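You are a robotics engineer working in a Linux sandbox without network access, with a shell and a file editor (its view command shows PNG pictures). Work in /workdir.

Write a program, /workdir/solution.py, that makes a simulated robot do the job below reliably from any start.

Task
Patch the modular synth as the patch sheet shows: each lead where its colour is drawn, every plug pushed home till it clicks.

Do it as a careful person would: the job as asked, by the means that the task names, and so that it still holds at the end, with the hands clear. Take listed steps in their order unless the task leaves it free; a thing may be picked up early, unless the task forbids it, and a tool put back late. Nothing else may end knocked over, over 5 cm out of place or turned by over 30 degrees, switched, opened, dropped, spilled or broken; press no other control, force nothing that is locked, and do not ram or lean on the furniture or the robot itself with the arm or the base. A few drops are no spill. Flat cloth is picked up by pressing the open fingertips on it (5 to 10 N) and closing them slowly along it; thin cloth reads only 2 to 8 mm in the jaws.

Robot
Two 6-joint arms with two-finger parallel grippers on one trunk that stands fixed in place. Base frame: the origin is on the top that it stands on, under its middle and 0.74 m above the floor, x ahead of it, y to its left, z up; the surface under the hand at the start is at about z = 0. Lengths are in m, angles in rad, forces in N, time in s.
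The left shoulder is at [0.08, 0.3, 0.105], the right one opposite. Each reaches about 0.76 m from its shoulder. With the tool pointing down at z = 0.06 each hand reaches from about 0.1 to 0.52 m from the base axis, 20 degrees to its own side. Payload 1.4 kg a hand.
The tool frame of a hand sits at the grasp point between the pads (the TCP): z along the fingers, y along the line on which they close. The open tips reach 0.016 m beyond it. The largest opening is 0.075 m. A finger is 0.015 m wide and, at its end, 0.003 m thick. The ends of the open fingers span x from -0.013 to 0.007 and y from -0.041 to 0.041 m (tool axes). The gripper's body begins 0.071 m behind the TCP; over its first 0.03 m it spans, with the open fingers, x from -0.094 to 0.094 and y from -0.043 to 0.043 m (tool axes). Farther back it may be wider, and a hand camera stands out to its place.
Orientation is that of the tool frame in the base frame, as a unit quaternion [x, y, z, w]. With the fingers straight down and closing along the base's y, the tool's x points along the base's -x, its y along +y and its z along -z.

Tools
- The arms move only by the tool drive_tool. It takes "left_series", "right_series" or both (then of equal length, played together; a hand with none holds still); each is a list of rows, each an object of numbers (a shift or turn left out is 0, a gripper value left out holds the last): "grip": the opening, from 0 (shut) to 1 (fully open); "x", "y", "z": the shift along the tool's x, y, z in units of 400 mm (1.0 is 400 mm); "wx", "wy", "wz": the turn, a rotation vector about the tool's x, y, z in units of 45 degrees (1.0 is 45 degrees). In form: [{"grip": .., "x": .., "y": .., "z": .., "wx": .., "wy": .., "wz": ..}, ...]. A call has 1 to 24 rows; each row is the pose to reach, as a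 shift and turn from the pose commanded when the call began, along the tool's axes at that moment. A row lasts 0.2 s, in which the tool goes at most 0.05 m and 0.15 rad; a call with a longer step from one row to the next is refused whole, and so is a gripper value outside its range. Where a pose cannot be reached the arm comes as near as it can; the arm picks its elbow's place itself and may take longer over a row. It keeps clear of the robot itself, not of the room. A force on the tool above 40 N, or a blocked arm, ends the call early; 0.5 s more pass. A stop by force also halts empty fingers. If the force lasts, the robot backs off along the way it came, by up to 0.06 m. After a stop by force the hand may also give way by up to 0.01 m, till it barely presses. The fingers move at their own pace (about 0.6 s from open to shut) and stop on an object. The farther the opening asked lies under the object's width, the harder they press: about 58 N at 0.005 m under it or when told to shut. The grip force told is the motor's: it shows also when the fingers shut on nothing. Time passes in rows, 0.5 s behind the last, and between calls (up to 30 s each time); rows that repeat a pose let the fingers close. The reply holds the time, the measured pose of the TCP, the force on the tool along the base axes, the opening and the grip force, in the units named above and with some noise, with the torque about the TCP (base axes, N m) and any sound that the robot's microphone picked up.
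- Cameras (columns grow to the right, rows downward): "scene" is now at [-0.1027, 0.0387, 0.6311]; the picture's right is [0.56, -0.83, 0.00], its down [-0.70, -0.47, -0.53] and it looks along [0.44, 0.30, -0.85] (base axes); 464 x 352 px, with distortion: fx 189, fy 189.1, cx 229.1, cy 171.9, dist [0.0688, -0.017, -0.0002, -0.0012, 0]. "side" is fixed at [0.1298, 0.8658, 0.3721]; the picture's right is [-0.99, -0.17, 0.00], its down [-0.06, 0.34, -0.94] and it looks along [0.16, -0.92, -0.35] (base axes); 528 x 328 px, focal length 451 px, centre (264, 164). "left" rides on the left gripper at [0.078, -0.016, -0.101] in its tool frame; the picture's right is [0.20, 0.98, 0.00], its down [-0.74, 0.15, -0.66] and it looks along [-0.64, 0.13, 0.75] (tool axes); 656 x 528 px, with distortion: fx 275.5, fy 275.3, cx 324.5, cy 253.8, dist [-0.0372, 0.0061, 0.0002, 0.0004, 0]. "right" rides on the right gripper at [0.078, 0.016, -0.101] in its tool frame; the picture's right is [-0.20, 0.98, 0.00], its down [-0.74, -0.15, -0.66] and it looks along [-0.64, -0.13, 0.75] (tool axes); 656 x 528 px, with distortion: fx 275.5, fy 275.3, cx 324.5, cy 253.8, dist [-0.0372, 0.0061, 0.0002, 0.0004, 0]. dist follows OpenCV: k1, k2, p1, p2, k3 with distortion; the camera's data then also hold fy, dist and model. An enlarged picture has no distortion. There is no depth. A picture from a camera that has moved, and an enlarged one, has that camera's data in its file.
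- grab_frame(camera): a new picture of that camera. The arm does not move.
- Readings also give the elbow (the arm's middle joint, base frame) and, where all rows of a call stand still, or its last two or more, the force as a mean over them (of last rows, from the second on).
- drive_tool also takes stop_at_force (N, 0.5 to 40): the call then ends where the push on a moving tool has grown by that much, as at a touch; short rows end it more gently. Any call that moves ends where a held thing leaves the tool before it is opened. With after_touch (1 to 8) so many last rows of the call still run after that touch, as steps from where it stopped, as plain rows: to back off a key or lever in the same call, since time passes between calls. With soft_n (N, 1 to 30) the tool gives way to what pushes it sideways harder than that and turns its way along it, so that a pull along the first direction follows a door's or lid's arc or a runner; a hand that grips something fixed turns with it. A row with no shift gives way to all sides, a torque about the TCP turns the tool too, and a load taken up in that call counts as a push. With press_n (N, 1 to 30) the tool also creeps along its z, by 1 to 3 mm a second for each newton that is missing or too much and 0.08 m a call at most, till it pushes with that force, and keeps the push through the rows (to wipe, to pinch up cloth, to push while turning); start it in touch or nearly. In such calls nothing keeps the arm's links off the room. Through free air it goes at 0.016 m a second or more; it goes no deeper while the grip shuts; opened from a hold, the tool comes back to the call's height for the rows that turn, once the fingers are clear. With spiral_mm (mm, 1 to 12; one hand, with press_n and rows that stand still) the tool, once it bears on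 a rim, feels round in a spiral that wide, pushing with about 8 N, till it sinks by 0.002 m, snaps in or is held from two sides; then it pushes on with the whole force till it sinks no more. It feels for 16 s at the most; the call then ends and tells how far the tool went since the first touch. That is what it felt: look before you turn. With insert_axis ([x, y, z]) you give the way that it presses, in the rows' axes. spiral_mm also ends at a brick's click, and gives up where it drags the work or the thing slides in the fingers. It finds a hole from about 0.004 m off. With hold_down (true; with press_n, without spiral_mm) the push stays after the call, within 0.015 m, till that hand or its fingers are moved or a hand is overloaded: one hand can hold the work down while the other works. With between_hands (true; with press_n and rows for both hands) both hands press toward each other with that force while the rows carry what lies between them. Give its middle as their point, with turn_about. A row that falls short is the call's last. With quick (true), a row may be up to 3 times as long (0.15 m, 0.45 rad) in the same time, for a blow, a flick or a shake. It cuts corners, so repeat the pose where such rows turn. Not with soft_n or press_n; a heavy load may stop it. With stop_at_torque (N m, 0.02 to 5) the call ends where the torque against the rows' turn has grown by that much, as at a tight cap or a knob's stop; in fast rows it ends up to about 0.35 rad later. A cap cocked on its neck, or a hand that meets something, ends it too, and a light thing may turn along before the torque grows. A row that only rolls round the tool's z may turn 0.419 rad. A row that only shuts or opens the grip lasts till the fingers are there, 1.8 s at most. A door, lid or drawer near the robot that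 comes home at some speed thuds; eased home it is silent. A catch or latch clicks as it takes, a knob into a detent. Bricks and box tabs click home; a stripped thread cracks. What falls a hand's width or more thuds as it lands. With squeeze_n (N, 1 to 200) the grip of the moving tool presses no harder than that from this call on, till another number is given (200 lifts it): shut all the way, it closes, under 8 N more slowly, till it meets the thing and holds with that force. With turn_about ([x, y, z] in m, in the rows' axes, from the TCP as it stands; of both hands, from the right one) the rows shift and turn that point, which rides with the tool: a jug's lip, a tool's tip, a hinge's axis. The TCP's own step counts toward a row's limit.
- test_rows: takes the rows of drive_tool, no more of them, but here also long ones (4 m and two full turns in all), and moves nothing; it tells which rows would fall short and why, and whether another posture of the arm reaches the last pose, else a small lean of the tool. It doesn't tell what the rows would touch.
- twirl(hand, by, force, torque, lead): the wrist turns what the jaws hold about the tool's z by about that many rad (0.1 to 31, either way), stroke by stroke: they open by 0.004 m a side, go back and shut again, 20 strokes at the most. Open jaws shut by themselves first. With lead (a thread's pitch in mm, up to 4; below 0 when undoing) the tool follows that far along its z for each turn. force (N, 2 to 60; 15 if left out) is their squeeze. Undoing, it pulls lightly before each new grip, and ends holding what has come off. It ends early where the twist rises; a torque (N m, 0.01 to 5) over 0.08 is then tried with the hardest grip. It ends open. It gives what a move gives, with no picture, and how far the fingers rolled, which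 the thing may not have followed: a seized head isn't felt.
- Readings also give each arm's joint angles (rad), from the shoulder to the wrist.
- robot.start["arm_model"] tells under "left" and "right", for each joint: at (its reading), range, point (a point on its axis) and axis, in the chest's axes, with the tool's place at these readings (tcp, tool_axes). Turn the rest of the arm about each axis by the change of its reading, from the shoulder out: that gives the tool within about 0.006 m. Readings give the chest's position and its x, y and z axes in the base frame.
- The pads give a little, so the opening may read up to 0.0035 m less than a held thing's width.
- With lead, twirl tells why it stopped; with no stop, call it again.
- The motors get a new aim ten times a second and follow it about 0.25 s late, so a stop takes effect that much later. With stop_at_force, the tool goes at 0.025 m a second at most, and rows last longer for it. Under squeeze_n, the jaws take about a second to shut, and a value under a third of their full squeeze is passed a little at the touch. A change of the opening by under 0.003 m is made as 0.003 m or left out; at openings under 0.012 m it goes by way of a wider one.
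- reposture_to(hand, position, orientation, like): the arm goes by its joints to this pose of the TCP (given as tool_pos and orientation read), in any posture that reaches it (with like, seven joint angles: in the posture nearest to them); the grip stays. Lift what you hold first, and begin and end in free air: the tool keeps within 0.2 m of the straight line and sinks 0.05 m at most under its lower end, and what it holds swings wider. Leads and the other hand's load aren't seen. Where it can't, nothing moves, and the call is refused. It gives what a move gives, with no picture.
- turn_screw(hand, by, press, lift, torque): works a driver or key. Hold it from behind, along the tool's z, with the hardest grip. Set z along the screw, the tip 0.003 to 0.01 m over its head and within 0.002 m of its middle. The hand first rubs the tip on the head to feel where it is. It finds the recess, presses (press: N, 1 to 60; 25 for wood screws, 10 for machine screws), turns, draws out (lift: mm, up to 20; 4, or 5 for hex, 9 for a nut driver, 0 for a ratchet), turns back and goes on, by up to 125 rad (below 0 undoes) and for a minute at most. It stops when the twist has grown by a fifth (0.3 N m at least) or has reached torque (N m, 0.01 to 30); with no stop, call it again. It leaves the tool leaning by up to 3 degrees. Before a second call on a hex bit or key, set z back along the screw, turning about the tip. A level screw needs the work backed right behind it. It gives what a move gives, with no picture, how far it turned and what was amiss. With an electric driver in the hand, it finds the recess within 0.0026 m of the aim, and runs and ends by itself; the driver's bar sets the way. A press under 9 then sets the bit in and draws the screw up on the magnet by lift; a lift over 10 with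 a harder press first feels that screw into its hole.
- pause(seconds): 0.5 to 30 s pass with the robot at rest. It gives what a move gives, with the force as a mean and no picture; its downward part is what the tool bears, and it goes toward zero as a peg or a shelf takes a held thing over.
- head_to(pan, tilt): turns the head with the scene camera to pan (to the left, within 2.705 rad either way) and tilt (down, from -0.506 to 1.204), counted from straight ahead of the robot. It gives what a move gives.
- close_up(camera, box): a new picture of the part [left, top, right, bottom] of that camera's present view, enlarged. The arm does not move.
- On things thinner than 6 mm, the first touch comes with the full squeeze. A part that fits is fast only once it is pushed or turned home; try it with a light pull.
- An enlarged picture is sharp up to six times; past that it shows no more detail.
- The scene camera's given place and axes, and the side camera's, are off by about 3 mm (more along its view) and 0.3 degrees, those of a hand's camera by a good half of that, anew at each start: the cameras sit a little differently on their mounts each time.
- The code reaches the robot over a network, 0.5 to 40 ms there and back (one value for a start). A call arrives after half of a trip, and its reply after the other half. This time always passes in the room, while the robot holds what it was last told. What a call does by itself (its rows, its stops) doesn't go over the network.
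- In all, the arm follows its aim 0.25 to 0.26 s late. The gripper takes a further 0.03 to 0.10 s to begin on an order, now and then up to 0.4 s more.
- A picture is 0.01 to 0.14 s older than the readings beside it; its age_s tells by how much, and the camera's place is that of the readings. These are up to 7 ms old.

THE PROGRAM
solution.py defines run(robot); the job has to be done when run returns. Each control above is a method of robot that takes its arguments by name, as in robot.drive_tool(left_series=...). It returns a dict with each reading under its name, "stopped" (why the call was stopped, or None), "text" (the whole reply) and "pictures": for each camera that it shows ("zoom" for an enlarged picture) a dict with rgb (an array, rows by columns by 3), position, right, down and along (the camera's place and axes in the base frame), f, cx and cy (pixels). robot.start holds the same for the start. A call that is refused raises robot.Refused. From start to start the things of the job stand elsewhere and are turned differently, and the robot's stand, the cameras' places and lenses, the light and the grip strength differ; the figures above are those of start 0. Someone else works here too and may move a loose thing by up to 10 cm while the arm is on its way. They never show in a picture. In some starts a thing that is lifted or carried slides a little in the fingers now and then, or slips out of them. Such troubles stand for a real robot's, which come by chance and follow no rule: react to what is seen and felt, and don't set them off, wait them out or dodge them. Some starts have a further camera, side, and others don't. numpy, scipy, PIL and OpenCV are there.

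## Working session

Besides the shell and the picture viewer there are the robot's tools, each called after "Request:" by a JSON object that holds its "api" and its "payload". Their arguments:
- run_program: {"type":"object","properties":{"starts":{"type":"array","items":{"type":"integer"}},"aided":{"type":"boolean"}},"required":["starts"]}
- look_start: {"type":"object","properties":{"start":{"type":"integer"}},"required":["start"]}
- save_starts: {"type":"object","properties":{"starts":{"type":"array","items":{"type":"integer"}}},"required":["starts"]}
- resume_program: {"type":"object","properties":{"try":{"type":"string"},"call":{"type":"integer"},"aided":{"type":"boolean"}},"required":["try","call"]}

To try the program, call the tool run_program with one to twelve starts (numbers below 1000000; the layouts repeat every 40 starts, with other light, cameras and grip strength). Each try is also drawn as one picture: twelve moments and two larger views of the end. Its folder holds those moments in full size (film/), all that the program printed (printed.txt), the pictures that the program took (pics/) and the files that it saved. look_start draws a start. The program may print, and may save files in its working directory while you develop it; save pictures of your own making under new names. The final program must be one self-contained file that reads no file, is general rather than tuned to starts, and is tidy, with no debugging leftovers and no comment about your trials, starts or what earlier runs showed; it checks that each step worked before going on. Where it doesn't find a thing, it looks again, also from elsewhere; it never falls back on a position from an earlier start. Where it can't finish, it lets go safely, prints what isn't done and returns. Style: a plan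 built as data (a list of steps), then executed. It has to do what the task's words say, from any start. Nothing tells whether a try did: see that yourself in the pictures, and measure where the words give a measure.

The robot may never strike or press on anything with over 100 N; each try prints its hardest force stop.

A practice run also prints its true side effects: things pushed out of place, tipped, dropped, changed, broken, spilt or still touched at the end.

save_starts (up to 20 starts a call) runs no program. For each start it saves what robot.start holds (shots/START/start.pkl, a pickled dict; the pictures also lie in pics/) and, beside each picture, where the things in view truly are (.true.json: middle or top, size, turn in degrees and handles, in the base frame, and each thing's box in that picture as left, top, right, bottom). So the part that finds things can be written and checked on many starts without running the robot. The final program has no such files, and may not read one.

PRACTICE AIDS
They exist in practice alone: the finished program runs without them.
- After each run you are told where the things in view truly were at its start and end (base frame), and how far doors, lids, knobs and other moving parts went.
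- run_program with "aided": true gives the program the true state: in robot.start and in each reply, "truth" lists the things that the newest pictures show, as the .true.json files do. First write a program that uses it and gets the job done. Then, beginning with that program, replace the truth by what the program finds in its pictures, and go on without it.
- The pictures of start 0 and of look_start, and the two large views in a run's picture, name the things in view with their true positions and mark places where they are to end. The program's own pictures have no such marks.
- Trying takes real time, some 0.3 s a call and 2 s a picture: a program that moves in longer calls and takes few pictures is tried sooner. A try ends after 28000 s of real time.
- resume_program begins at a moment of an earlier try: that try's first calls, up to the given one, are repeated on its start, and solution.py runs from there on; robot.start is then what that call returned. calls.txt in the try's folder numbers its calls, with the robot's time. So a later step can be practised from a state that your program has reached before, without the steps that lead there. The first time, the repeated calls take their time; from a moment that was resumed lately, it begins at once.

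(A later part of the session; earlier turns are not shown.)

```bash
cd /workdir; cat src/e_arm.py src/z_debug.py
```

```text
# ---------------------------------------------------------------- the arms

JOINTS = [0, 1, 3, 4, 5, 6]
FRICTION_LAG = np.array([8, 13, 18, 22, 14, 13]) * 1e-3
FULL_OPENING = 0.075
GRASP = np.array([0.002, 0, 0.012])
FINGERTIP = 0.0175
LEAD_REACH = 0.29
STRIDE, TENSION = 0.045, 6.0
BOWS = sorted((np.array([a, b, c]) for a in (0, -0.15, -0.35, 0.15) for b in (0, -0.15, -0.35, 0.2)
               for c in (0, -0.3, 0.3)), key=norm)


class Setback(Exception):
    """A step didn't work; the text tells what was seen or felt."""


class Arm:
    """One arm with its camera. Its joints trail their aim by a lag that is learned and allowed for."""

    def __init__(self, job, name):
        self.job, self.name = job, name
        self.side = 1 if name == "left" else -1
        start = job.reply
        model, chest = start["arm_model"][name], np.array(start["chest position"])
        self.zero = np.array(model["at"])[JOINTS]
        self.limits = np.array(model["range"])[JOINTS].T
        self.pivots = np.array(model["point"])[JOINTS] + chest
        self.axes = np.array([unit(model["axis"][j]) for j in JOINTS])
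        self.home = pose(Rotation.from_matrix(np.array(model["tool_axes"]).T).as_matrix(), model["tcp"] + chest)
        self.mount = np.array([0.0777, -0.016 * self.side, -0.1006])
        self.first_view = Picture(start["pictures"][name])
        self.first_pose = self.pose()
        self.camera_error = self.first_view.position - apply(self.first_pose, self.mount)
        self.cast = self.first_view.table_colour()
        self.lag = np.c_[np.zeros(6), FRICTION_LAG]
        self.doubt = np.tile(np.diag([0.015, 0.005]) ** 2, (6, 1, 1))
        self.aim = self.joints()

    def pose(self):
        reply = self.job.reply
        return pose(Rotation.from_quat(reply[self.name + "_orientation"]).as_matrix(), reply[self.name + "_tool_pos"])

    def opening(self):
        return self.job.reply[self.name + "_gripper_width"]

    def load(self):
        return norm(self.job.reply[self.name + "_ft_force"])

    def joints(self):
        return self.solve(self.pose(), np.array(self.job.reply[self.name + "_joint angles"])[JOINTS])[0]

    def forward(self, q, with_axes=False):
        M, pivots, axes_ = np.eye(4), [], []
        for pivot, axis, angle in zip(self.pivots, self.axes, q - self.zero):
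            pivots.append(apply(M, pivot))
            axes_.append(M[:3, :3] @ axis)
            M = M @ pose(rot(axis * angle), pivot, pivot)
        return (M @ self.home, np.array(pivots), np.array(axes_)) if with_axes else M @ self.home

    def solve(self, M, q):
        """Joint angles near q for the pose M, and how far they keep from their limits (below 0: out of reach)."""
        for _ in range(30):
            now, pivots, axes_ = self.forward(q, True)
            error = np.r_[M[:3, 3] - now[:3, 3], 0.2 * rotvec(M[:3, :3] @ now[:3, :3].T)]
            if norm(error) < 2e-5:
                break
            J = np.r_[np.cross(axes_, now[:3, 3] - pivots).T, 0.2 * axes_.T]
            dq = J.T @ np.linalg.solve(J @ J.T + 1e-5 * np.eye(6), error)
            q = q + dq * min(1, 0.4 / abs(dq).max())
        q = np.r_[q[:5], (q[5] + np.pi) % (2 * np.pi) - np.pi]
        return q, min((q - self.limits[0]).min(), (self.limits[1] - q).min()) if norm(error) < 1e-3 else -1.0

    def reach(self, M):
        return max((self.solve(M, self.zero + change) for change in (0, np.array([0, -0.5, 0.7, -1.5, 0, 0]))),
                   key=lambda solution: solution[1])

    def drive(self, rows, **options):
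        """After a stop, the robot takes the measured poses of both arms as their aims."""
        reply = self.job.call("drive_tool", **{self.name + "_series": rows}, **options)
        self.job.heard += "".join(line for line in reply["text"].splitlines() if line.startswith("heard"))
        if reply["stopped"]:
            for arm in (self.job.left, self.job.right):
                arm.aim = arm.joints()
                arm.doubt[:, 0, 0] += 0.005 ** 2
        return reply

    def push(self, direction, force):
        """Push this way, given in the tool's axes, till the force is reached."""
        self.aim = self.solve(self.forward(self.aim) @ pose(np.eye(3), direction * 0.144), self.aim)[0]
        self.drive([dict(zip("xyz", (direction * 0.015 * (i + 1)).tolist())) for i in range(24)], stop_at_force=force)

    def stride(self, path):
        """Go through these joint angles; tells how far each joint's aim then leads it, from -1 to 1."""
        q = self.joints()
        lead = np.clip((self.aim - q - self.lag[:, 0]) / self.lag[:, 1], -1, 1)
        poses = [self.forward(self.aim)]
        for next_q in path:
            lead, q = np.clip(lead + 10 * (next_q - q) / self.lag[:, 1], -1, 1), next_q
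            self.aim = q + self.lag[:, 0] + lead * self.lag[:, 1]
            A, B = poses[-1], self.forward(self.aim)
            distance, angle = apart(A, B)
            n = int(max(distance / 0.045, angle / 0.13)) + 1
            poses += [between(A, B, (i + 1) / n) for i in range(n)]
        poses += poses[-1:]
        for i in range(0, len(poses) - 1, 24):
            steps = [inv(poses[i]) @ M for M in poses[i + 1:i + 25]]
            rows = [dict(zip(("x", "y", "z", "wx", "wy", "wz"),
                             np.r_[M[:3, 3] / 0.4, rotvec(M[:3, :3]) / (np.pi / 4)].tolist())) for M in steps]
            reply = self.drive(rows)
            if reply["stopped"]:
                raise Setback(f"the {self.name} arm was stopped: {reply['stopped']}")
        return lead

    def follow(self, path, span=STRIDE):
        """Go through these joint angles `span` at a time, and step back where something holds the hand."""
        path = [self.joints(), *path]
        marks = np.array([apply(self.forward(q), [GRASP, self.mount]) for q in path])
        begun = 0
        for i in range(1, len(path)):
            if i + 1 < len(path) and norm(marks[i + 1] - marks[begun], axis=1).max() < span:
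                continue
            before = self.load()
            lead = self.stride(path[begun + 1:i + 1])
            if self.load() > max(TENSION, before - 1) and norm(apply(self.pose(), GRASP) - marks[i, 0]) > 0.007:
                self.job.trace(self, path[i])  #D
                self.job.snap()  #D
                self.stride(path[max(begun - 1, 0):i][::-1])
                raise Setback(f"something holds the {self.name} hand back")
            begun = i
        self.job.trace(self, path[-1])  #D
        self.learn_lag(lead, norm(path[-1] - path[0]))

    def learn_lag(self, lead, travelled):
        """A Kalman step on each joint's offset and friction lag, from where the joint came to rest."""
        self.doubt += np.diag([0.006, 0.003]) ** 2 * min(travelled + 0.1, 1)
        for j, seen in enumerate(self.aim - self.joints()):
            if abs(lead[j]) == 1:
                h = np.array([1, lead[j]])
                gain = self.doubt[j] @ h / (h @ self.doubt[j] @ h + 0.004 ** 2)
                self.lag[j] += gain * (seen - h @ self.lag[j])
                self.doubt[j] -= np.outer(gain, h @ self.doubt[j])
        self.lag[:, 1] = np.clip(self.lag[:, 1], 0.5 * FRICTION_LAG, 2 * FRICTION_LAG)

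    def line(self, target, step):
        """Joint angles along the straight line to this pose."""
        now, path = self.pose(), [self.joints()]
        distance, angle = apart(now, target)
        n = int(max(distance / step, angle / 0.09)) + 1
        for i in range(n):
            q, margin = self.solve(between(now, target, (i + 1) / n), path[-1])
            if margin < 0:
                raise Setback(f"a pose is out of the {self.name} arm's reach")
            path.append(q)
        return path[1:]

    def move(self, target, step=0.015):
        self.follow(self.line(target, step))

    def shift(self, by):
        self.move(shifted(self.pose(), by))

    def touch(self, target, step):
        """Go toward a pose that may lie a little inside something."""
        path = self.line(target, step)
        self.stride(path)
        self.job.trace(self, path[-1])  #D

    def travel(self, target, anchor=None, span=STRIDE):
        """Go to this pose by the joints, bowing the way as far as it takes to keep clear and a lead slack."""
        first, (last, margin) = self.joints(), self.reach(target)
        if margin < 0:
            raise Setback(f"a pose is out of the {self.name} arm's reach")
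        distance, angle = apart(self.pose(), target)
        n = int(max(distance / 0.03, angle / 0.1, abs(last - first).max() / 0.11)) + 2
        t = np.linspace(0, 1, n + 1)[:, None]
        routes = []
        for bow in BOWS:
            path = first + (last - first) * t + np.sin(np.pi * t) * np.r_[0, bow, 0, 0]
            path[1:] = np.clip(path[1:], self.limits[0] + 0.05, self.limits[1] - 0.05)
            poses = [self.forward(q) for q in path]
            room = np.array([min(self.job.clearance(self, M, self.opening()),
                                 1 if anchor is None else LEAD_REACH + 0.03 - norm(M[:3, 3] - anchor)) for M in poses])
            wanted = np.minimum(0.03, np.minimum(room[0] + 0.04 * t[:, 0], room[-1] + 0.04 * (1 - t[:, 0])) - 0.002)
            routes.append(((room - wanted).min(), path))
            if routes[-1][0] >= 0:
                break
        self.job.note("route", self.name, len(routes), round(max(r[0] for r in routes), 3))  #D
        self.follow(max(routes, key=lambda route: route[0])[1][1:], span)

    def grip(self, opening):
        """Open or shut the fingers; tells where they came to rest."""
        self.drive([{"grip": opening / FULL_OPENING}] * 2)
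        self.doubt[:, 0, 0] += 0.005 ** 2
        self.job.note("grip", self.name, opening, self.opening())  #D
        return self.opening()

    def view(self):
        return Picture(self.job.robot.grab_frame(camera=self.name)["pictures"][self.name], self.cast, self.camera_error)

    def close_view(self, point, radius):
        point = apply(self.first_pose @ inv(self.pose()), point)
        return Picture(self.job.close_up(self.name, self.first_view, point, radius), self.cast, self.camera_error)

    def hull(self, opening):
        """Balls (x, y, z, radius) in the tool frame that cover the fingers, and balls for the rest of the hand."""
        half = opening / MM / 2
        fingers = [(x, side * (half + y), z, r) for side in (-1, 1) for x, y, z, r in (
            (0, 1, 12, 5), (-22, 3, -4, 7), (-41, 6, -21, 9), (-60, 9, -38, 10), (0, 4, -14, 8), (2, 14, -44, 14))]
        body = [(x, y, z, 16) for x, z in ((-74, -60), (-78, -86), (-38, -60), (10, -62)) for y in (-32, 0, 32)]
        body += [(0, 0, z, 40) for z in (-110, -150, -190)]
        body += [(85, -16 * self.side, -105, 18), (55, -11 * self.side, -85, 10)]
        return np.array(fingers) * MM, np.array(body) * MM




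import os, traceback, pickle
np.set_printoptions(precision=3, suppress=True, linewidth=200)
_log = open("trace.txt", "a", buffering=1)
_n = [0, 0]


def _fmt(a):
    if isinstance(a, np.ndarray):
        return str(a.round(1) if abs(a).max() > 1.5 else a.round(3))
    return str(a).replace("np.float64", "").replace("array", "")


def _note(self, *args, picture=None, plug=None, panel=None, table=None):
    tag = ""
    if picture is not None or table is not None:
        _n[0] += 1
        tag = f"<{_n[0]:03d}>"
        os.makedirs("dbg", exist_ok=True)
        if picture is not None:
            im = picture.rgb.astype(np.uint8).copy()
            if plug is not None:
                for part in (BODY, TAPER, rings((0, 1.75), (13, 1.75), (14, 0.6))):
                    cv2.polylines(im, [(cv2.convexHull(picture.project(apply(plug, part)).astype(np.float32)) * 16).astype(np.int32)], True, (255, 0, 255), 1, cv2.LINE_AA, 4)
            if panel is not None:
                for uv in picture.project(apply(panel, on_panel(list(JACKS.values())))):
                    cv2.circle(im, tuple((uv * 16).astype(int).tolist()), 24, (0, 255, 255), -1, cv2.LINE_AA, 4)
        else:
            tm = self.table
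            im = sum(tm.layers[c][..., None] * np.array(col) for c, col in zip(COLOURS, ((255, 0, 0), (0, 255, 0), (60, 100, 255), (255, 255, 0))))
            im = np.clip(im + (1 - tm.open[..., None]) * 50, 0, 255).astype(np.uint8)
            for P in table:
                a, b = tm.shadow(apply(P, [PLUG_TAIL, PLUG_TIP])).astype(int)
                cv2.arrowedLine(im, tuple(a.tolist()), tuple(b.tolist()), (255, 255, 255), 1)
            im = im[::-1, ::-1].copy()
        cv2.imwrite(f"dbg/{_n[0]:03d}.jpg", im[:, :, ::-1])
    print(f"[{_n[1]}] {self.reply['time_s']}", tag, *[_fmt(a) for a in args], file=_log)


def _trace(self, arm, q):
    r = self.reply
    extra = [l for l in r["text"].split("\n") if not l.startswith(("left_", "right_", "chest", "head", "time_s", "left joints allow", "right joints allow"))]
    _note(self, "  ", arm.name, arm.pose()[:3, 3], "err", ((arm.pose()[:3, 3] - arm.forward(q)[:3, 3]) * 1000).round(1).tolist(), "F", r[arm.name + "_ft_force"], "w", arm.opening(), *extra)


class _Counted:
    def __init__(self, robot):
        self._robot = robot

    def __getattr__(self, name):
        f = getattr(self._robot, name)
        if name in ("start", "Refused"):
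            return f

        def g(**k):
            _n[1] += 1
            return f(**k)
        return g


def _snap(self):
    _note(self, "snap", picture=self.scene_view([0.3, 0.13, 0.12], 0.28))


Job.note, Job.trace, Job.snap = _note, _trace, _snap
_run = run


def run(robot):
    try:
        _run(_Counted(robot))
    except Exception:
        print(traceback.format_exc()[-600:])
```

```bash
cd /workdir; cat src/f_job.py
```

```text
# ---------------------------------------------------------------- the job

CLUTTER = 0.015
PLUG_WIDTH, PIN_WIDTH = (0.008, 0.0118), (0.0008, 0.0045)
PICK_OPENING = 0.022
SKEWS = (-55, -60, -65, -51, 80, 90, 70, 62)
LEANS = (0, -12, 12, -24, 24, -34, 34)
FIRST_MEETING = plug_at([0.30, 0.07, 0.15], heading(-117))
SECOND_MEETING = plug_at([0.32, 0.08, 0.155], heading(-78))
PIN_HOLD, BODY_HOLD = UP * (FINGERTIP + 0.003), UP * (FINGERTIP + 0.010)
HANGING_LENGTH = 0.355

# `loops` names the other leads that will hang from the panel by the time this lead's second plug is picked up.
Step = namedtuple("Step", "colour jack loops")


def holding(plug, side, skew):
    """The left tool's pose that holds this plug from `side`, the plug at `skew` degrees to the fingers.

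    With a skew below 0 the plug points away from the hand's camera, with one above 0 toward it.
    """
    ahead, a = plug[:3, 2], np.radians(skew)
    side = unit(side - ahead * (side @ ahead)) * np.sign(skew)
    R = axes(ahead * np.cos(a) - side * np.sin(a), ahead * np.sin(a) + side * np.cos(a))
    return pose(R, apply(plug, UP * (-0.018 if skew < 0 else -0.014)), GRASP)


def leaning(plug, degrees):
    """Upward, turned about the plug's axis."""
    return rot(plug[:3, 2] * np.radians(degrees)) @ UP


def on_pin(plug, gap=0.0):
    """The right tool's pose that holds this plug by its pin, or waits `gap` before that."""
    ahead = plug[:3, 2]
    return pose(axes(-ahead, np.cross(ahead, leaning(plug, 45))), apply(plug, UP * gap), PIN_HOLD)


def from_behind(plug, gap=0.0):
    """The left tool's pose that holds this plug along its fingers, or waits `gap` beside and behind that.

    The camera is rolled out to the right, since below the fingers it would catch in the hanging cable.
    """
    side = leaning(plug, -55)
    return pose(axes(plug[:3, 2], -side), apply(plug, UP * -0.6 * gap) + side * gap, BODY_HOLD)


def resting(arm):
    outward = heading(35 if arm.side > 0 else 15)
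    return pose(axes(0.7 * outward - 0.7 * UP, -UP), [0.3, 0.45, 0.2] if arm.side > 0 else [0.3, -0.24, 0.2])


class Job:
    def __init__(self, robot):
        self.robot, self.reply = robot, robot.start
        self.left, self.right = Arm(self, "left"), Arm(self, "right")
        self.scene = Picture(robot.start["pictures"]["scene"])
        self.cast = self.scene.table_colour()
        self.panel = None
        self.table = None
        self.patch = {}
        self.plugged = {}
        self.heard = ""
        self.holder = None
        self.held = None
        self.skew = None
        self.misreading = {"left": np.zeros(3), "right": np.zeros(3)}

    def note(self, *args, **more): pass  #D
    def trace(self, *args): pass  #D
    def snap(self, *args): pass  #D
    def call(self, control, **arguments):
        try:
            self.reply = getattr(self.robot, control)(**arguments)
        except self.robot.Refused as refusal:
            raise Setback(f"{control} was refused: {refusal}") from refusal
        return self.reply

    def close_up(self, camera, view, point, radius):
        """An enlarged picture of what lies within `radius` of the point in this view of the camera."""
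        half = view.size / 2 * min(1.0, 2 * radius / MM * view.scale(point) / view.size[0])
        centre = np.clip(view.project(point), half, view.size - half)
        box = np.round(np.r_[centre - half, centre + half]).astype(int).tolist()
        return self.robot.close_up(camera=camera, box=box)["pictures"]["zoom"]

    def scene_view(self, point, radius):
        return Picture(self.close_up("scene", self.scene, np.array(point), radius), self.cast)

    # ---- what is where

    def seated(self, jack):
        """The pose of a plug that is home in this jack."""
        return plug_at(apply(self.panel, on_panel(JACKS[jack])), -self.panel[:3, 2])

    def anchor(self, colour):
        """Where this lead's cable leaves a plug that is already home, if one is."""
        ends = [apply(self.seated(jack), PLUG_TAIL) for jack, c in self.plugged.items() if c == colour]
        return ends[0] if ends else None

    def under_loop(self, colour, places):
        """How likely these places on the table are to lie under this lead once it is patched, from 0 to 1."""
        u, v, h = apply(inv(self.panel), places).T
        left, right = sorted(JACKS[jack][0] * MM for jack in self.patch[colour])
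        beside, beyond = np.maximum(left - u, u - right), (h - v) * np.sqrt(0.5) - 0.18
        return np.clip(1 - np.maximum(beside, beyond) / 0.05, 0, 1)

    def clearance(self, arm, M, opening, over_table=True):
        """How far the hand at M keeps from the table, the synth with its knobs and plugs, and the sheet."""
        fingers, body = arm.hull(opening)
        balls = np.vstack([fingers, body])
        points, radii = apply(M, balls[:, :3]), balls[:, 3]
        height = points[:, 2] - radii
        room = [height[len(fingers):].min() - CLUTTER, height.min() if over_table else 1]
        if self.panel is not None:
            u, v, h = apply(inv(self.panel), points).T
            back = (v - h) * np.sqrt(0.5)
            outside = np.c_[abs(u) - 0.152, np.max([h - 0.004, -0.046 - back, points[:, 2] - 0.128], 0)]
            synth = norm(np.maximum(outside, 0), axis=1) + np.minimum(outside.max(1), 0)
            sheet = 0.08 + 0.3 * points[:, 2] - back
            posts = [(uv, 0.008, 0.010) for uv in KNOBS]
            posts += [(JACKS[jack], z, 0.007) for jack in self.plugged for z in (0.008, 0.02, 0.032, 0.045)]
            gaps = [norm(np.c_[u, v, h] - on_panel(uv, z), axis=1) - r for uv, z, r in posts]
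            room.append((np.min([synth, sheet] + gaps, 0) - radii).min())
        return min(room)

    def withdraw(self, arm):
        """Take an empty hand to its rest. Where a lead holds it back, turn the camera down and rise out of it."""
        for roll in (0, -60, 60):
            with suppress(Setback):
                if apart(arm.pose(), resting(arm))[0] > 0.04:
                    arm.travel(resting(arm))
                return
            with suppress(Setback):
                now = arm.pose()
                level = axes(now[:3, 2] * [1, 1, 0] + 0.01 * heading(0), -UP) @ rot(UP * np.radians(roll))
                arm.travel(pose(level, np.r_[now[:2, 3], max(now[2, 3], 0.17)]))
                arm.shift(UP * (0.34 - arm.pose()[2, 3]))
        raise Setback(f"the {arm.name} hand doesn't come free")

    def find_synth(self):
        last = [] if self.panel is None else [self.panel[:2, 3]]
        for x, y in last + [(0.45, 0.16), (0.42, -0.05), (0.42, 0.35)]:
            picture = self.scene_view([x + 0.015, y, 0.12], 0.3)
            M, score = search_panel(picture, facing_robot([x, y, PANEL_HEIGHT], PANEL_SLOPE), 170,
                                    range(-18, 19, 3), (0.93, 1, 1.07))
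            self.note("synth", round(score, 2), M[:3, 3])  #D
            if score > 0.37:
                M = fit_panel(picture, M)[0]
                ray = M[:3, 3] - picture.position
                place = picture.position + ray * (PANEL_HEIGHT - picture.position[2]) / ray[2]
                yaw = np.arctan2(M[0, 0], -M[1, 0])
                self.panel = pose(rot(UP * yaw) @ facing_robot(place, PANEL_SLOPE)[:3, :3], place)
                self.note("panel at", place, np.degrees(yaw).round(1), picture=picture)  #D
                return picture
        raise Setback("the synth isn't in sight")

    def survey(self):
        """With both hands out of the way, find the synth, see which plugs are still in it and map the table."""
        self.withdraw(self.right)
        self.withdraw(self.left)
        picture = self.find_synth()
        for jack, colour in list(self.plugged.items()):
            body = picture.project(apply(self.seated(jack), BODY[None] * [0.6, 0.6, 1]))
            if sample(picture.tint(colour), body).mean() < 0.08:
                self.note("UNSEATED", jack)  #D
                del self.plugged[jack]
        self.map_table([self.scene_view([0.3, y, 0], 0.23) for y in (0.0, 0.33)])

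    def map_table(self, pictures):
        self.table = TableMap(pictures, self.panel, [self.seated(jack) for jack in self.plugged])

    def begin(self):
        self.left.shift([-0.04, 0, 0.03])
        for arm in (self.right, self.left):
            arm.travel(resting(arm), span=1)
        for pan, tilt in ((0.12, 0.9), (0.3, 0.75), (-0.05, 0.8)):
            self.call("head_to", pan=pan, tilt=tilt)
            self.scene = Picture(self.robot.grab_frame(camera="scene")["pictures"]["scene"])
            with suppress(Setback):
                self.survey()
                for radius in (0.3, 0.38):
                    self.patch = read_sheet(self.scene_view(self.panel[:3, 3] + [0.1, 0, 0.13], radius), self.panel)
                    if self.patch:
                        return
        raise Setback("the synth or its patch sheet can't be made out")

    def watch(self, arm, colour, guess, reach):
        """The pose of the plug that should be near `guess`, as this arm's camera and readings have it.

        The right camera sees only the front of a plug, which stands out of the left hand's fingers.
        """
        turn, length = (0.12, 0.04) if arm is self.left else (0.01, 0.007)
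        for radius in (0.03 + 0.7 * reach, 0.04 + 1.4 * reach):
            picture = arm.close_view(apply(guess, PLUG_MIDDLE), radius)
            spotted, match = spot_plug(picture, colour, guess, reach, length)
            plug, share = fit_plug(picture, colour, spotted, turn, 0.004 + 0.3 * reach, length)
            self.note("watch", arm.name, round(match, 2), round(share, 2), (plug[:3, 3] - guess[:3, 3]) * 1000, np.degrees(np.cross(guess[:3, 2], plug[:3, 2])), "in tool", (inv(arm.pose()) @ plug)[:3, 3] * 1000, picture=picture, plug=plug)  #D
            if match > 0.22 and share > 0.28:
                return plug
            reach *= 1.5
        raise Setback(f"the {arm.name} hand's camera doesn't show the {colour} plug where it should be")

    def holds(self, arm, widths):
        if not widths[0] < arm.opening() < widths[1]:
            raise Setback(f"the {arm.name} hand's opening reads {arm.opening() / MM:.1f} mm: it has no proper hold")

    # ---- picking a plug up

    def grasps(self, plug):
        """Ways to pick this plug up as (cost, skew, lean, offset to the side), the cheapest first."""
        others = sum(self.table.layers.values())
        others *= 1 - filled(others.shape, self.table.shadow(apply(plug, np.vstack([BODY, TAPER]) * [1.15, 1.15, 1])))
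        others += 2 * cv2.erode(others, np.ones((6, 6)))
        across = np.cross(UP, plug[:3, 2])
        crowding = {}
        for offset in (0, -0.003, 0.003):
            spots = [apply(plug, UP * z) + across * (offset + side * (PICK_OPENING / 2 + d))
                     for side in (-1, 1) for d in (-0.001, 0.002, 0.005) for z in np.arange(-26, -5, 2) * MM]
            crowding[offset] = 2 * sample(others, self.table.shadow(np.array([spots]))).mean() + 30 * abs(offset)
        offset = min(crowding, key=crowding.get)
        ways = []
        for rank, skew in enumerate(SKEWS):
            for lean in LEANS:
                M = holding(plug, leaning(plug, lean), skew)
                room = min(self.clearance(self.left, shifted(M, UP * z), PICK_OPENING, False) for z in (0, 0.025, 0.05))
                if room < 0.006:
                    continue
                q, margin = self.left.reach(M)
                margin = min(margin, self.left.solve(shifted(M, UP * 0.07), q)[1])
                if margin > 0.08:
                    cost = (crowding[offset] + 0.05 * (rank % 4) + (lean / 35) ** 2
                            + 60 * max(0, 0.022 - room) + 4 * max(0, 0.25 - margin))
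                    ways.append((cost, skew, lean, offset))
        return sorted(ways)

    def find_plugs(self, colour):
        """The loose plugs of this colour, each with its ways; if there is no way, as the left hand sees them."""
        loose = 2 - list(self.plugged.values()).count(colour)
        self.survey()
        for lookout in (None, [0.28, 0.33, 0.15], [0.28, 0.1, 0.13]):
            if lookout:
                self.left.travel(pose(axes(-UP, -heading(0)), lookout))
                self.map_table([self.left.view()])
            plugs = [(plug, self.grasps(plug)) for plug in self.table.plugs(colour)[:loose]]
            self.note("plugs", colour, self.table.scores[0], [(p[:2, 3], np.degrees(np.arctan2(p[1, 2], p[0, 2])).round(), np.round(w[:1], 3)) for p, w in plugs], table=[p for p, _ in plugs])  #D
            if any(ways for _, ways in plugs):
                return plugs
        raise Setback(f"no {colour} plug lies where it can be picked up")

    def pick_up(self, step, attempt):
        left, colour = self.left, step.colour
        plugs = self.find_plugs(colour)
        choices = sorted((way[0] + 2 * (0.35 - plug[0, 3]) + 0.15 * rank, way, k)
                         for k, (plug, ways) in enumerate(plugs) for rank, way in enumerate(ways[:3]))
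        _, (_, self.skew, lean, offset), k = choices[attempt % len(choices)]
        plug, _ = plugs.pop(k)

        def above(height):
            M = holding(plug, leaning(plug, lean), self.skew)
            return shifted(M, UP * height + np.cross(UP, plug[:3, 2]) * offset)

        left.grip(PICK_OPENING)
        left.travel(above(0.06), span=1)
        plug = self.watch(left, colour, plug, 0.025)
        left.move(above(0.018))
        plug = self.watch(left, colour, plug, 0.008)
        left.touch(above(-0.002), 0.007)
        left.grip(0)
        self.held = inv(left.pose()) @ plug
        self.held[1, 3] = 0
        self.holds(left, PLUG_WIDTH)
        self.holder = left
        left.shift(UP * 0.06)
        self.holds(left, PLUG_WIDTH)
        stays_handy = any(ways and ways[0][0] + sum(self.under_loop(c, other[:3, 3]) for c in step.loops) < 0.8
                          for other, ways in plugs)
        if self.anchor(colour) is None and not stays_handy:
            self.draw_out(step)

    def free_spot(self, step, anchor):
        """The clearest place on the table that the left hand reaches, and this lead from the anchor."""
        cells = np.moveaxis(np.mgrid[120:220:5, 200:560:5], 0, -1).reshape(-1, 2)
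        places = self.table.place(cells)
        merit = np.minimum(self.table.room(step.colour)[tuple(cells.T)], 0.05) - 0.1 * abs(places[:, 1] - anchor[1])
        merit -= 0.05 * sum(self.under_loop(colour, places) for colour in step.loops)
        merit -= np.maximum(0, norm(places - anchor, axis=1) + 0.06 - LEAD_REACH)
        merit -= np.maximum(0, norm(places - SECOND_MEETING[:3, 3], axis=1) + 0.03 - LEAD_REACH)
        return places[merit.argmax()]

    def draw_out(self, step):
        """Lift the whole lead by the held plug, so that its other plug comes down on a free spot."""
        spot = self.free_spot(step, apply(self.seated(step.jack), PLUG_TAIL))
        plugs = [plug_at(spot + heading(turn) * 0.08 + UP * HANGING_LENGTH, heading(turn)) for turn in range(0, 360, 20)]
        now = self.left.joints()

        def merit(M):
            q, margin = self.left.reach(M)
            return 20 * min(margin, 0.2) - norm(q - now)

        self.note("draw out", spot)  #D
        self.left.travel(max((holding(plug, leaning(plug, lean), self.skew)
                              for plug in plugs for lean in (-80, -50, 50, 80)), key=merit))
        self.snap()  #D

    # ---- changing hands

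    def take(self, arm, colour, plug, aim, gap, widths):
        """Steer the open hand by its camera to aim(plug), by way of aim(plug, gap), and shut it on the plug."""
        expected, opening, deeper = plug[:3, 3], arm.opening(), np.eye(4)
        plug = self.watch(arm, colour, shifted(plug, self.misreading[arm.name]), 0.035)
        for _ in range(3):
            for away in (gap, 0, 0, 0):
                arm.move(aim(plug, away) @ deeper, step=0.01)
                plug = self.watch(arm, colour, plug, 0.008)
                if (abs((inv(arm.pose()) @ aim(plug) @ deeper)[:3, 3]) < [0.0025, 0.0035, 0.0025]).all():
                    break
            self.misreading[arm.name] = plug[:3, 3] - expected
            held = inv(arm.pose()) @ plug
            if widths[0] < arm.grip(0) < widths[1]:
                self.holder, self.held = arm, held
                return
            deeper[2, 3] += 0.002 if arm.opening() < widths[0] else -0.002
            arm.grip(opening)
        raise Setback(f"the {arm.name} hand gets no proper hold of the plug")

    def hand_over(self, step):
        left, right = self.left, self.right
        left.travel(holding(FIRST_MEETING, leaning(FIRST_MEETING, 45), self.skew), self.anchor(step.colour))
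        self.holds(left, PLUG_WIDTH)
        plug = plug_at(apply(left.pose(), self.held[:3, 3]), FIRST_MEETING[:3, 2])
        right.grip(0.018)
        right.travel(on_pin(shifted(plug, self.misreading["right"]), 0.05), span=1)
        self.take(right, step.colour, plug, on_pin, 0.02, PIN_WIDTH)
        left.grip(0.03)
        left.shift(left.pose()[:3, 2] * -0.05 + UP * 0.015)

    def take_back(self, step):
        left, right = self.left, self.right
        right.move(shifted(on_pin(SECOND_MEETING), self.misreading["right"]), step=0.02)
        self.holds(right, PIN_WIDTH)
        plug = shifted(right.pose() @ self.held, -self.misreading["right"])
        left.travel(from_behind(shifted(SECOND_MEETING, self.misreading["left"]), 0.045), span=0.1)
        self.take(left, step.colour, plug, from_behind, 0.015, PLUG_WIDTH)
        self.held = plug_at(self.held[:3, 3] * [1, 0, 1], self.held[:3, 2] * [1, 0, 1])
        self.snap()  #D
        right.grip(0.018)
        right.shift(plug[:3, 2] * 0.03)
        right.travel(resting(right), span=0.1)
        self.holds(left, PLUG_WIDTH)

    # ---- pushing a plug home

    def sight_jack(self, step, panel, reach):
        """From the left camera: the panel's pose, and the pin's tip in its frame, counted from the jack."""
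        picture = self.left.view()
        panel, score = search_panel(picture, panel, reach, (-6, -3, 0, 3, 6), (0.92, 1, 1.08))
        panel, share = fit_panel(picture, panel)
        self.note("panel", round(score, 2), round(share, 2), panel[:3, 3], panel[:3, 2])  #D
        if score < 0.22 or share < 0.05:
            self.note("lost", picture=picture, panel=panel)  #D
            raise Setback("the left hand's camera doesn't make out the panel")
        tool = self.left.pose()
        guesses = tool @ self.held, spot_plug(picture, step.colour, tool @ self.held, 0.006)[0]
        plug, share = max((fit_plug(picture, step.colour, guess, 0.004, 0.0002, 0.005) for guess in guesses),
                          key=lambda fit: fit[1])
        if share > 0.72 and abs((inv(tool) @ plug)[1, 3]) < 0.003:
            self.held = inv(tool) @ plug
        tip = apply(inv(panel) @ tool @ self.held, PLUG_TIP) - on_panel(JACKS[step.jack])
        self.note("in hand", round(share, 2), self.held[:3, 3] * 1000, self.held[:3, 2], "tip", tip * 1000, picture=picture, plug=tool @ self.held, panel=panel)  #D
        return panel, tip

    def facing_jack(self, jack, panel, roll, tip):
        """The left tool's pose that has the held plug square to the panel, its tip at `tip` from the jack."""
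        square = axes(-panel[:3, 2], -panel[:3, 1]) @ rot(UP * np.radians(roll))
        return pose(square @ axes(self.held[:3, 2], heading(0)).T, apply(panel, on_panel(JACKS[jack]) + tip),
                    apply(self.held, PLUG_TIP))

    def best_roll(self, jack):
        """The camera as far out to the right as the wrist and the plugs next to this jack allow."""
        def merit(roll):
            far, home = [self.facing_jack(jack, self.panel, roll, UP * height) for height in (0.055, -0.014)]
            return (-roll / 45 + 300 * min(self.clearance(self.left, home, 0.012), 0.003)
                    + 10 * min(self.left.reach(far)[1], self.left.reach(home)[1], 0.2))
        return max((-50, -40, -30, -20), key=merit)

    def push_home(self, step):
        left, roll, drift = self.left, self.best_roll(step.jack), np.zeros(3)
        self.note("roll", roll)  #D
        left.travel(self.facing_jack(step.jack, self.panel, roll, UP * 0.055), self.anchor(step.colour))
        self.holds(left, PLUG_WIDTH)
        panel, tip = self.sight_jack(step, self.panel, 130)
        for _ in range(10):
            for _ in range(4):
                left.move(self.facing_jack(step.jack, panel, roll, UP * (0.022 if tip[2] > 0.035 else 0.008)), 0.01)
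                panel, tip = self.sight_jack(step, panel, 20)
                if 0.004 < tip[2] < 0.012 and norm(tip[:2]) < 0.003:
                    break
            self.holds(left, PLUG_WIDTH)
            self.heard = ""
            left.touch(self.facing_jack(step.jack, panel, roll, UP * -0.007 - drift), 0.004)
            panel, tip = self.sight_jack(step, panel, 20)
            for force, depth in ((22, 0.003), (34, -0.004), (40, -0.004)):
                if "snap" not in self.heard and tip[2] < depth and norm(tip[:2]) < 0.0018 - min(tip[2], 0) / 2:
                    left.push(self.held[:3, 2], force)
                    self.note("push", force, self.reply["stopped"] and self.reply["stopped"][:17], self.reply["left_ft_force"], self.heard)  #D
                    panel, tip = self.sight_jack(step, panel, 20)
            if "snap" in self.heard and tip[2] < -0.008:
                self.plugged[step.jack], self.holder = step.colour, None
                left.grip(0.017)
                left.shift(panel[:3, 2] * 0.05 + UP * 0.01)
                left.shift(UP * 0.04)
                return
            if abs(tip[2]) < 0.003:
                # The tip stands on the panel, which tells how far from the camera it really is.
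                ray = unit(apply(self.held, PLUG_TIP) - left.mount)
                self.held = shifted(self.held, ray * 0.7 * tip[2] / ray[2])
                drift = np.clip(drift + 0.4 * tip * [1, 1, 0], -0.003, 0.003)
            left.touch(shifted(left.pose(), panel[:3, 2] * (0.012 - 3 * min(tip[2], 0))), 0.01)
            tip = UP * 0.012
        raise Setback("the plug didn't click")

    # ---- when a step doesn't work

    def lay_down(self, arm, step):
        anchor = self.anchor(step.colour)
        spot = self.free_spot(step, FIRST_MEETING[:3, 3] if anchor is None else anchor)
        ways = [pose(axes(heading(turn) * 0.5 - UP, -heading(turn)), spot + UP * 0.008, apply(self.held, PLUG_MIDDLE))
                for turn in range(-120, 121, 15)]
        M = max(ways, key=lambda M: min(arm.reach(shifted(M, UP * 0.06))[1], 0.3) + 0.03 * arm.side * M[0, 0]
                + 20 * min(self.clearance(arm, M, 0.03, False), 0.02))
        lowest = apply(M @ self.held, [PLUG_TIP, PLUG_TAIL])[:, 2].min()
        M = shifted(M, UP * max(0, 0.01 - lowest))
        arm.travel(shifted(M, UP * 0.06), anchor)
        arm.touch(M, 0.015)

    def let_go(self, step):
        """Take the free hand away, then lay down what the other one holds."""
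        holder, self.holder = self.holder, None
        for arm in sorted((self.right, self.left), key=lambda arm: arm is holder):
            if apart(arm.pose(), resting(arm))[0] < 0.04:
                continue
            with suppress(Setback):
                if arm is holder and arm.opening() > PIN_WIDTH[0]:
                    arm.shift(arm.pose()[:3, 2] * -0.03)
                    self.lay_down(arm, step)
            with suppress(Setback):
                arm.grip(0.026)
                arm.shift(arm.pose()[:3, 2] * -0.045 + UP * 0.02)
            with suppress(Setback):
                self.withdraw(arm)

    def plug_in(self, step, attempt):
        self.note("STEP", step, attempt)  #D
        try:
            self.pick_up(step, attempt)
            self.hand_over(step)
            self.take_back(step)
            self.push_home(step)
        except Setback as setback:
            print(f"{step.colour} into {step.jack}: {setback}")
            self.note("SETBACK", step.colour, step.jack, setback)  #D
            self.snap()  #D
            self.let_go(step)


def make_plan(job):
    """The steps, lead by lead and the left jack first, in the order that buries the fewest plugs under loops.

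    A jack right below another one is served before that one, whose cable would hang in its way.
    """
    colours = list(job.patch)
    places = {c: np.array([apply(M, PLUG_MIDDLE) for M in job.table.plugs(c)[:2]] or [job.table.middle(c)])
              for c in colours}
    covers = {(a, b): a != b and job.table.covers(a, b) for a in colours for b in colours}

    def steps(order):
        ends = [(colour, jack) for colour in order for jack in sorted(job.patch[colour], key=JACKS.get)]
        ranked = []
        for _, jack in ends:
            column = [end for end in ends if abs(JACKS[end[1]][0] - JACKS[jack][0]) < 20]
            ranked += [end for end in sorted(column, key=lambda end: JACKS[end[1]][1])
                       if JACKS[end[1]][1] <= JACKS[jack][1] and end not in ranked]
        return [Step(colour, jack, order[:order.index(colour)]) for colour, jack in ranked]

    def cost(order):
        sequence = [step.colour for step in steps(order)]
        total = 0.4 * sum(i - sequence.index(colour) for i, colour in enumerate(sequence))
        for a, b in permutations(colours, 2):
            begun = sequence[:sequence.index(b)].count(a)
            total += (begun == 2) * 2 * job.under_loop(a, places[b]).mean()
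            total += (begun > 0) * (0.5 * covers[b, a] + 3 * places[b][:, 0].mean())
        return total

    return steps(min(permutations(colours), key=cost))


def run(robot):
    job, plan = Job(robot), []
    try:
        job.begin()
        plan = make_plan(job)
        job.note("plan", [step.jack for step in plan])  #D
        for attempts in (range(3), range(3, 5)):
            for step in plan:
                for attempt in attempts:
                    if step.jack not in job.plugged:
                        job.plug_in(step, attempt)
            job.survey()
    except Setback as setback:
        print(f"Stopped: {setback}")
    missing = [f"{step.colour} into {step.jack}" for step in plan if step.jack not in job.plugged]
    print("All leads are patched." if plan and not missing else f"Not done: {', '.join(missing) or 'all leads'}")
```

```bash
cd /workdir/dev; cat build.py ed.py tr.py st3.py mix.py k7.py k9.py; nproc; free -g
```

```text
import glob,sys,re
src=''.join(open(f).read() for f in sorted(glob.glob('/workdir/src/[a-y]_*.py')))
open('/workdir/dev/main.py','w').write(src)
if len(sys.argv)>1:
    if sys.argv[1]=='final': src=''.join(l for l in src.splitlines(True) if not l.rstrip().endswith('#D'))
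    else: src+=open('/workdir/src/z_debug.py').read()
    open('/workdir/solution.py','w').write(src.rstrip('\n')+'\n')
def sub(f,a,b):
    f='/workdir/src/'+f; s=open(f).read(); assert s.count(a)==1,(f,s.count(a),a); open(f,'w').write(s.replace(a,b))
def cut(f,a,b,new):
    f='/workdir/src/'+f; s=open(f).read(); i=s.index(a); j=s.index(b,i); open(f,'w').write(s[:i]+new+s[j:])
import sys,re
# tr.py run_start from to   (call numbers) | tr.py run_start  (steps and setbacks)
L=open(f'/workdir/runs/{sys.argv[1]}/trace.txt').read().split('\n')
def short(l):
    l=re.sub(r'\s+',' ',l).replace('[ ','[').replace(' ]',']').replace(', ',',').replace('0.','.').replace('Step(colour=','').replace('jack=','').replace("'",'')
    return re.sub(r'^(\[\d+\]) [\d.]+',r'\1',l)[:int(sys.argv[4]) if len(sys.argv)>4 else 150]
for l in L:
    m=re.match(r'\[(\d+)\]',l)
    if not m: continue
    if len(sys.argv)>2:
        if int(sys.argv[2])<=int(m[1])<=int(sys.argv[3]): print(short(l))
    elif re.search('STEP|SETBACK|lost|draw out|UNSEATED|plan',l): print(short(l.split('loops')[0])[:110])
import re,sys,glob,numpy as np
for f in sorted(sum([glob.glob(f'/workdir/runs/{r}*/trace.txt') for r in sys.argv[1:]],[])):
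    print(f.split('/')[-2]); line=''; F=''
    for l in open(f):
        if ' STEP ' in l or 'SETBACK' in l:
            if '|' in line: print(line)
            m=re.search(r"jack='(.*?)'",l); line='  %s %s'%(l.split()[0],m[1][-9:]) if m else ''
        m=re.search(r'roll (\S+)',l)
        if m: line+=' r'+m[1][1:]+' |'; n=0
        m=re.search(r'tip \[(.*?)\]',l)
        if m:
            t=[float(x) for x in m[1].split()]
            line+=(' %.1f,%.1f,%.1f'%tuple(t)) if t[2]<3.5 else '^'
        m=re.search(r' push (\d+) (.*)',l)
        if m: line+=' P'+m[1]+('!' if 'snap' in l else '')
    if '|' in line: print(line)
import sys,glob
from mont import *
# mix.py run:start:id,... cols w h
items=[a.split(':') for a in sys.argv[1].split(',')]
fs=[f'/workdir/runs/{r}_start{s}/dbg/{int(i):03d}.jpg' for r,s,i in items]
cols,w,h=map(int,sys.argv[2:5])
save('/workdir/dev/v/a.png',mont([cv2.imread(f)[:,:,::-1] for f in fs],cols,(w,h),[f'{s}:{i}' for r,s,i in items]))
from main import *; from mont import *
np.set_printoptions(precision=3,suppress=True,linewidth=160)
class R: pass
def mkjob(s,panel=(0.411,0.145),yaw=0):
    r=R(); r.start=load(s); j=Job(r)
    place=np.array([*panel,PANEL_HEIGHT]); j.panel=pose(rot(UP*np.radians(yaw))@facing_robot(place,45)[:3,:3],place); return j
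if __name__=='__main__':
    j=mkjob(1,yaw=-4); L=j.left; print(np.degrees(L.limits))
    A=from_behind(SECOND_MEETING); P=j.panel
    B=pose(axes(-P[:3,2],-P[:3,1]),apply(P,on_panel(JACKS['output in'],0.055)),UP*0.0415)
    qa,qb=L.reach(A)[0],L.reach(B)[0]; print(np.degrees(qa),np.degrees(qb))
    for t in np.linspace(0,1,7):
        M=L.forward(qa+(qb-qa)*t); print(M[:3,3],'z',M[:3,2],'x',M[:3,0],'cam',apply(M,L.mount))
from k7 import *
import glob,json,time
from PIL import Image
def pic(f,cast):
    d=json.load(open(f[:-4]+'.json')); d['rgb']=np.array(Image.open(f))[...,:3]; return Picture(d,cast)
for s in range(1,7):
    j=mkjob(s); zs=sorted(glob.glob(f'/workdir/runs/026_start{s}/pics/*zoom.png'))[:4]; zs=[pic(f,j.cast) for f in zs]
    j.panel=None; j.scene_view=lambda *a: zs[0]; j.find_synth(); j.map_table(zs[1:3]); j.patch=read_sheet(zs[3],j.panel)
    t=time.time(); plan=make_plan(j); print(s,[p.jack for p in plan],round(time.time()-t,1))
2
               total        used        free      shared  buff/cache   available
Mem:               3           0           3           0           0           3
Swap:              0           0           0
```

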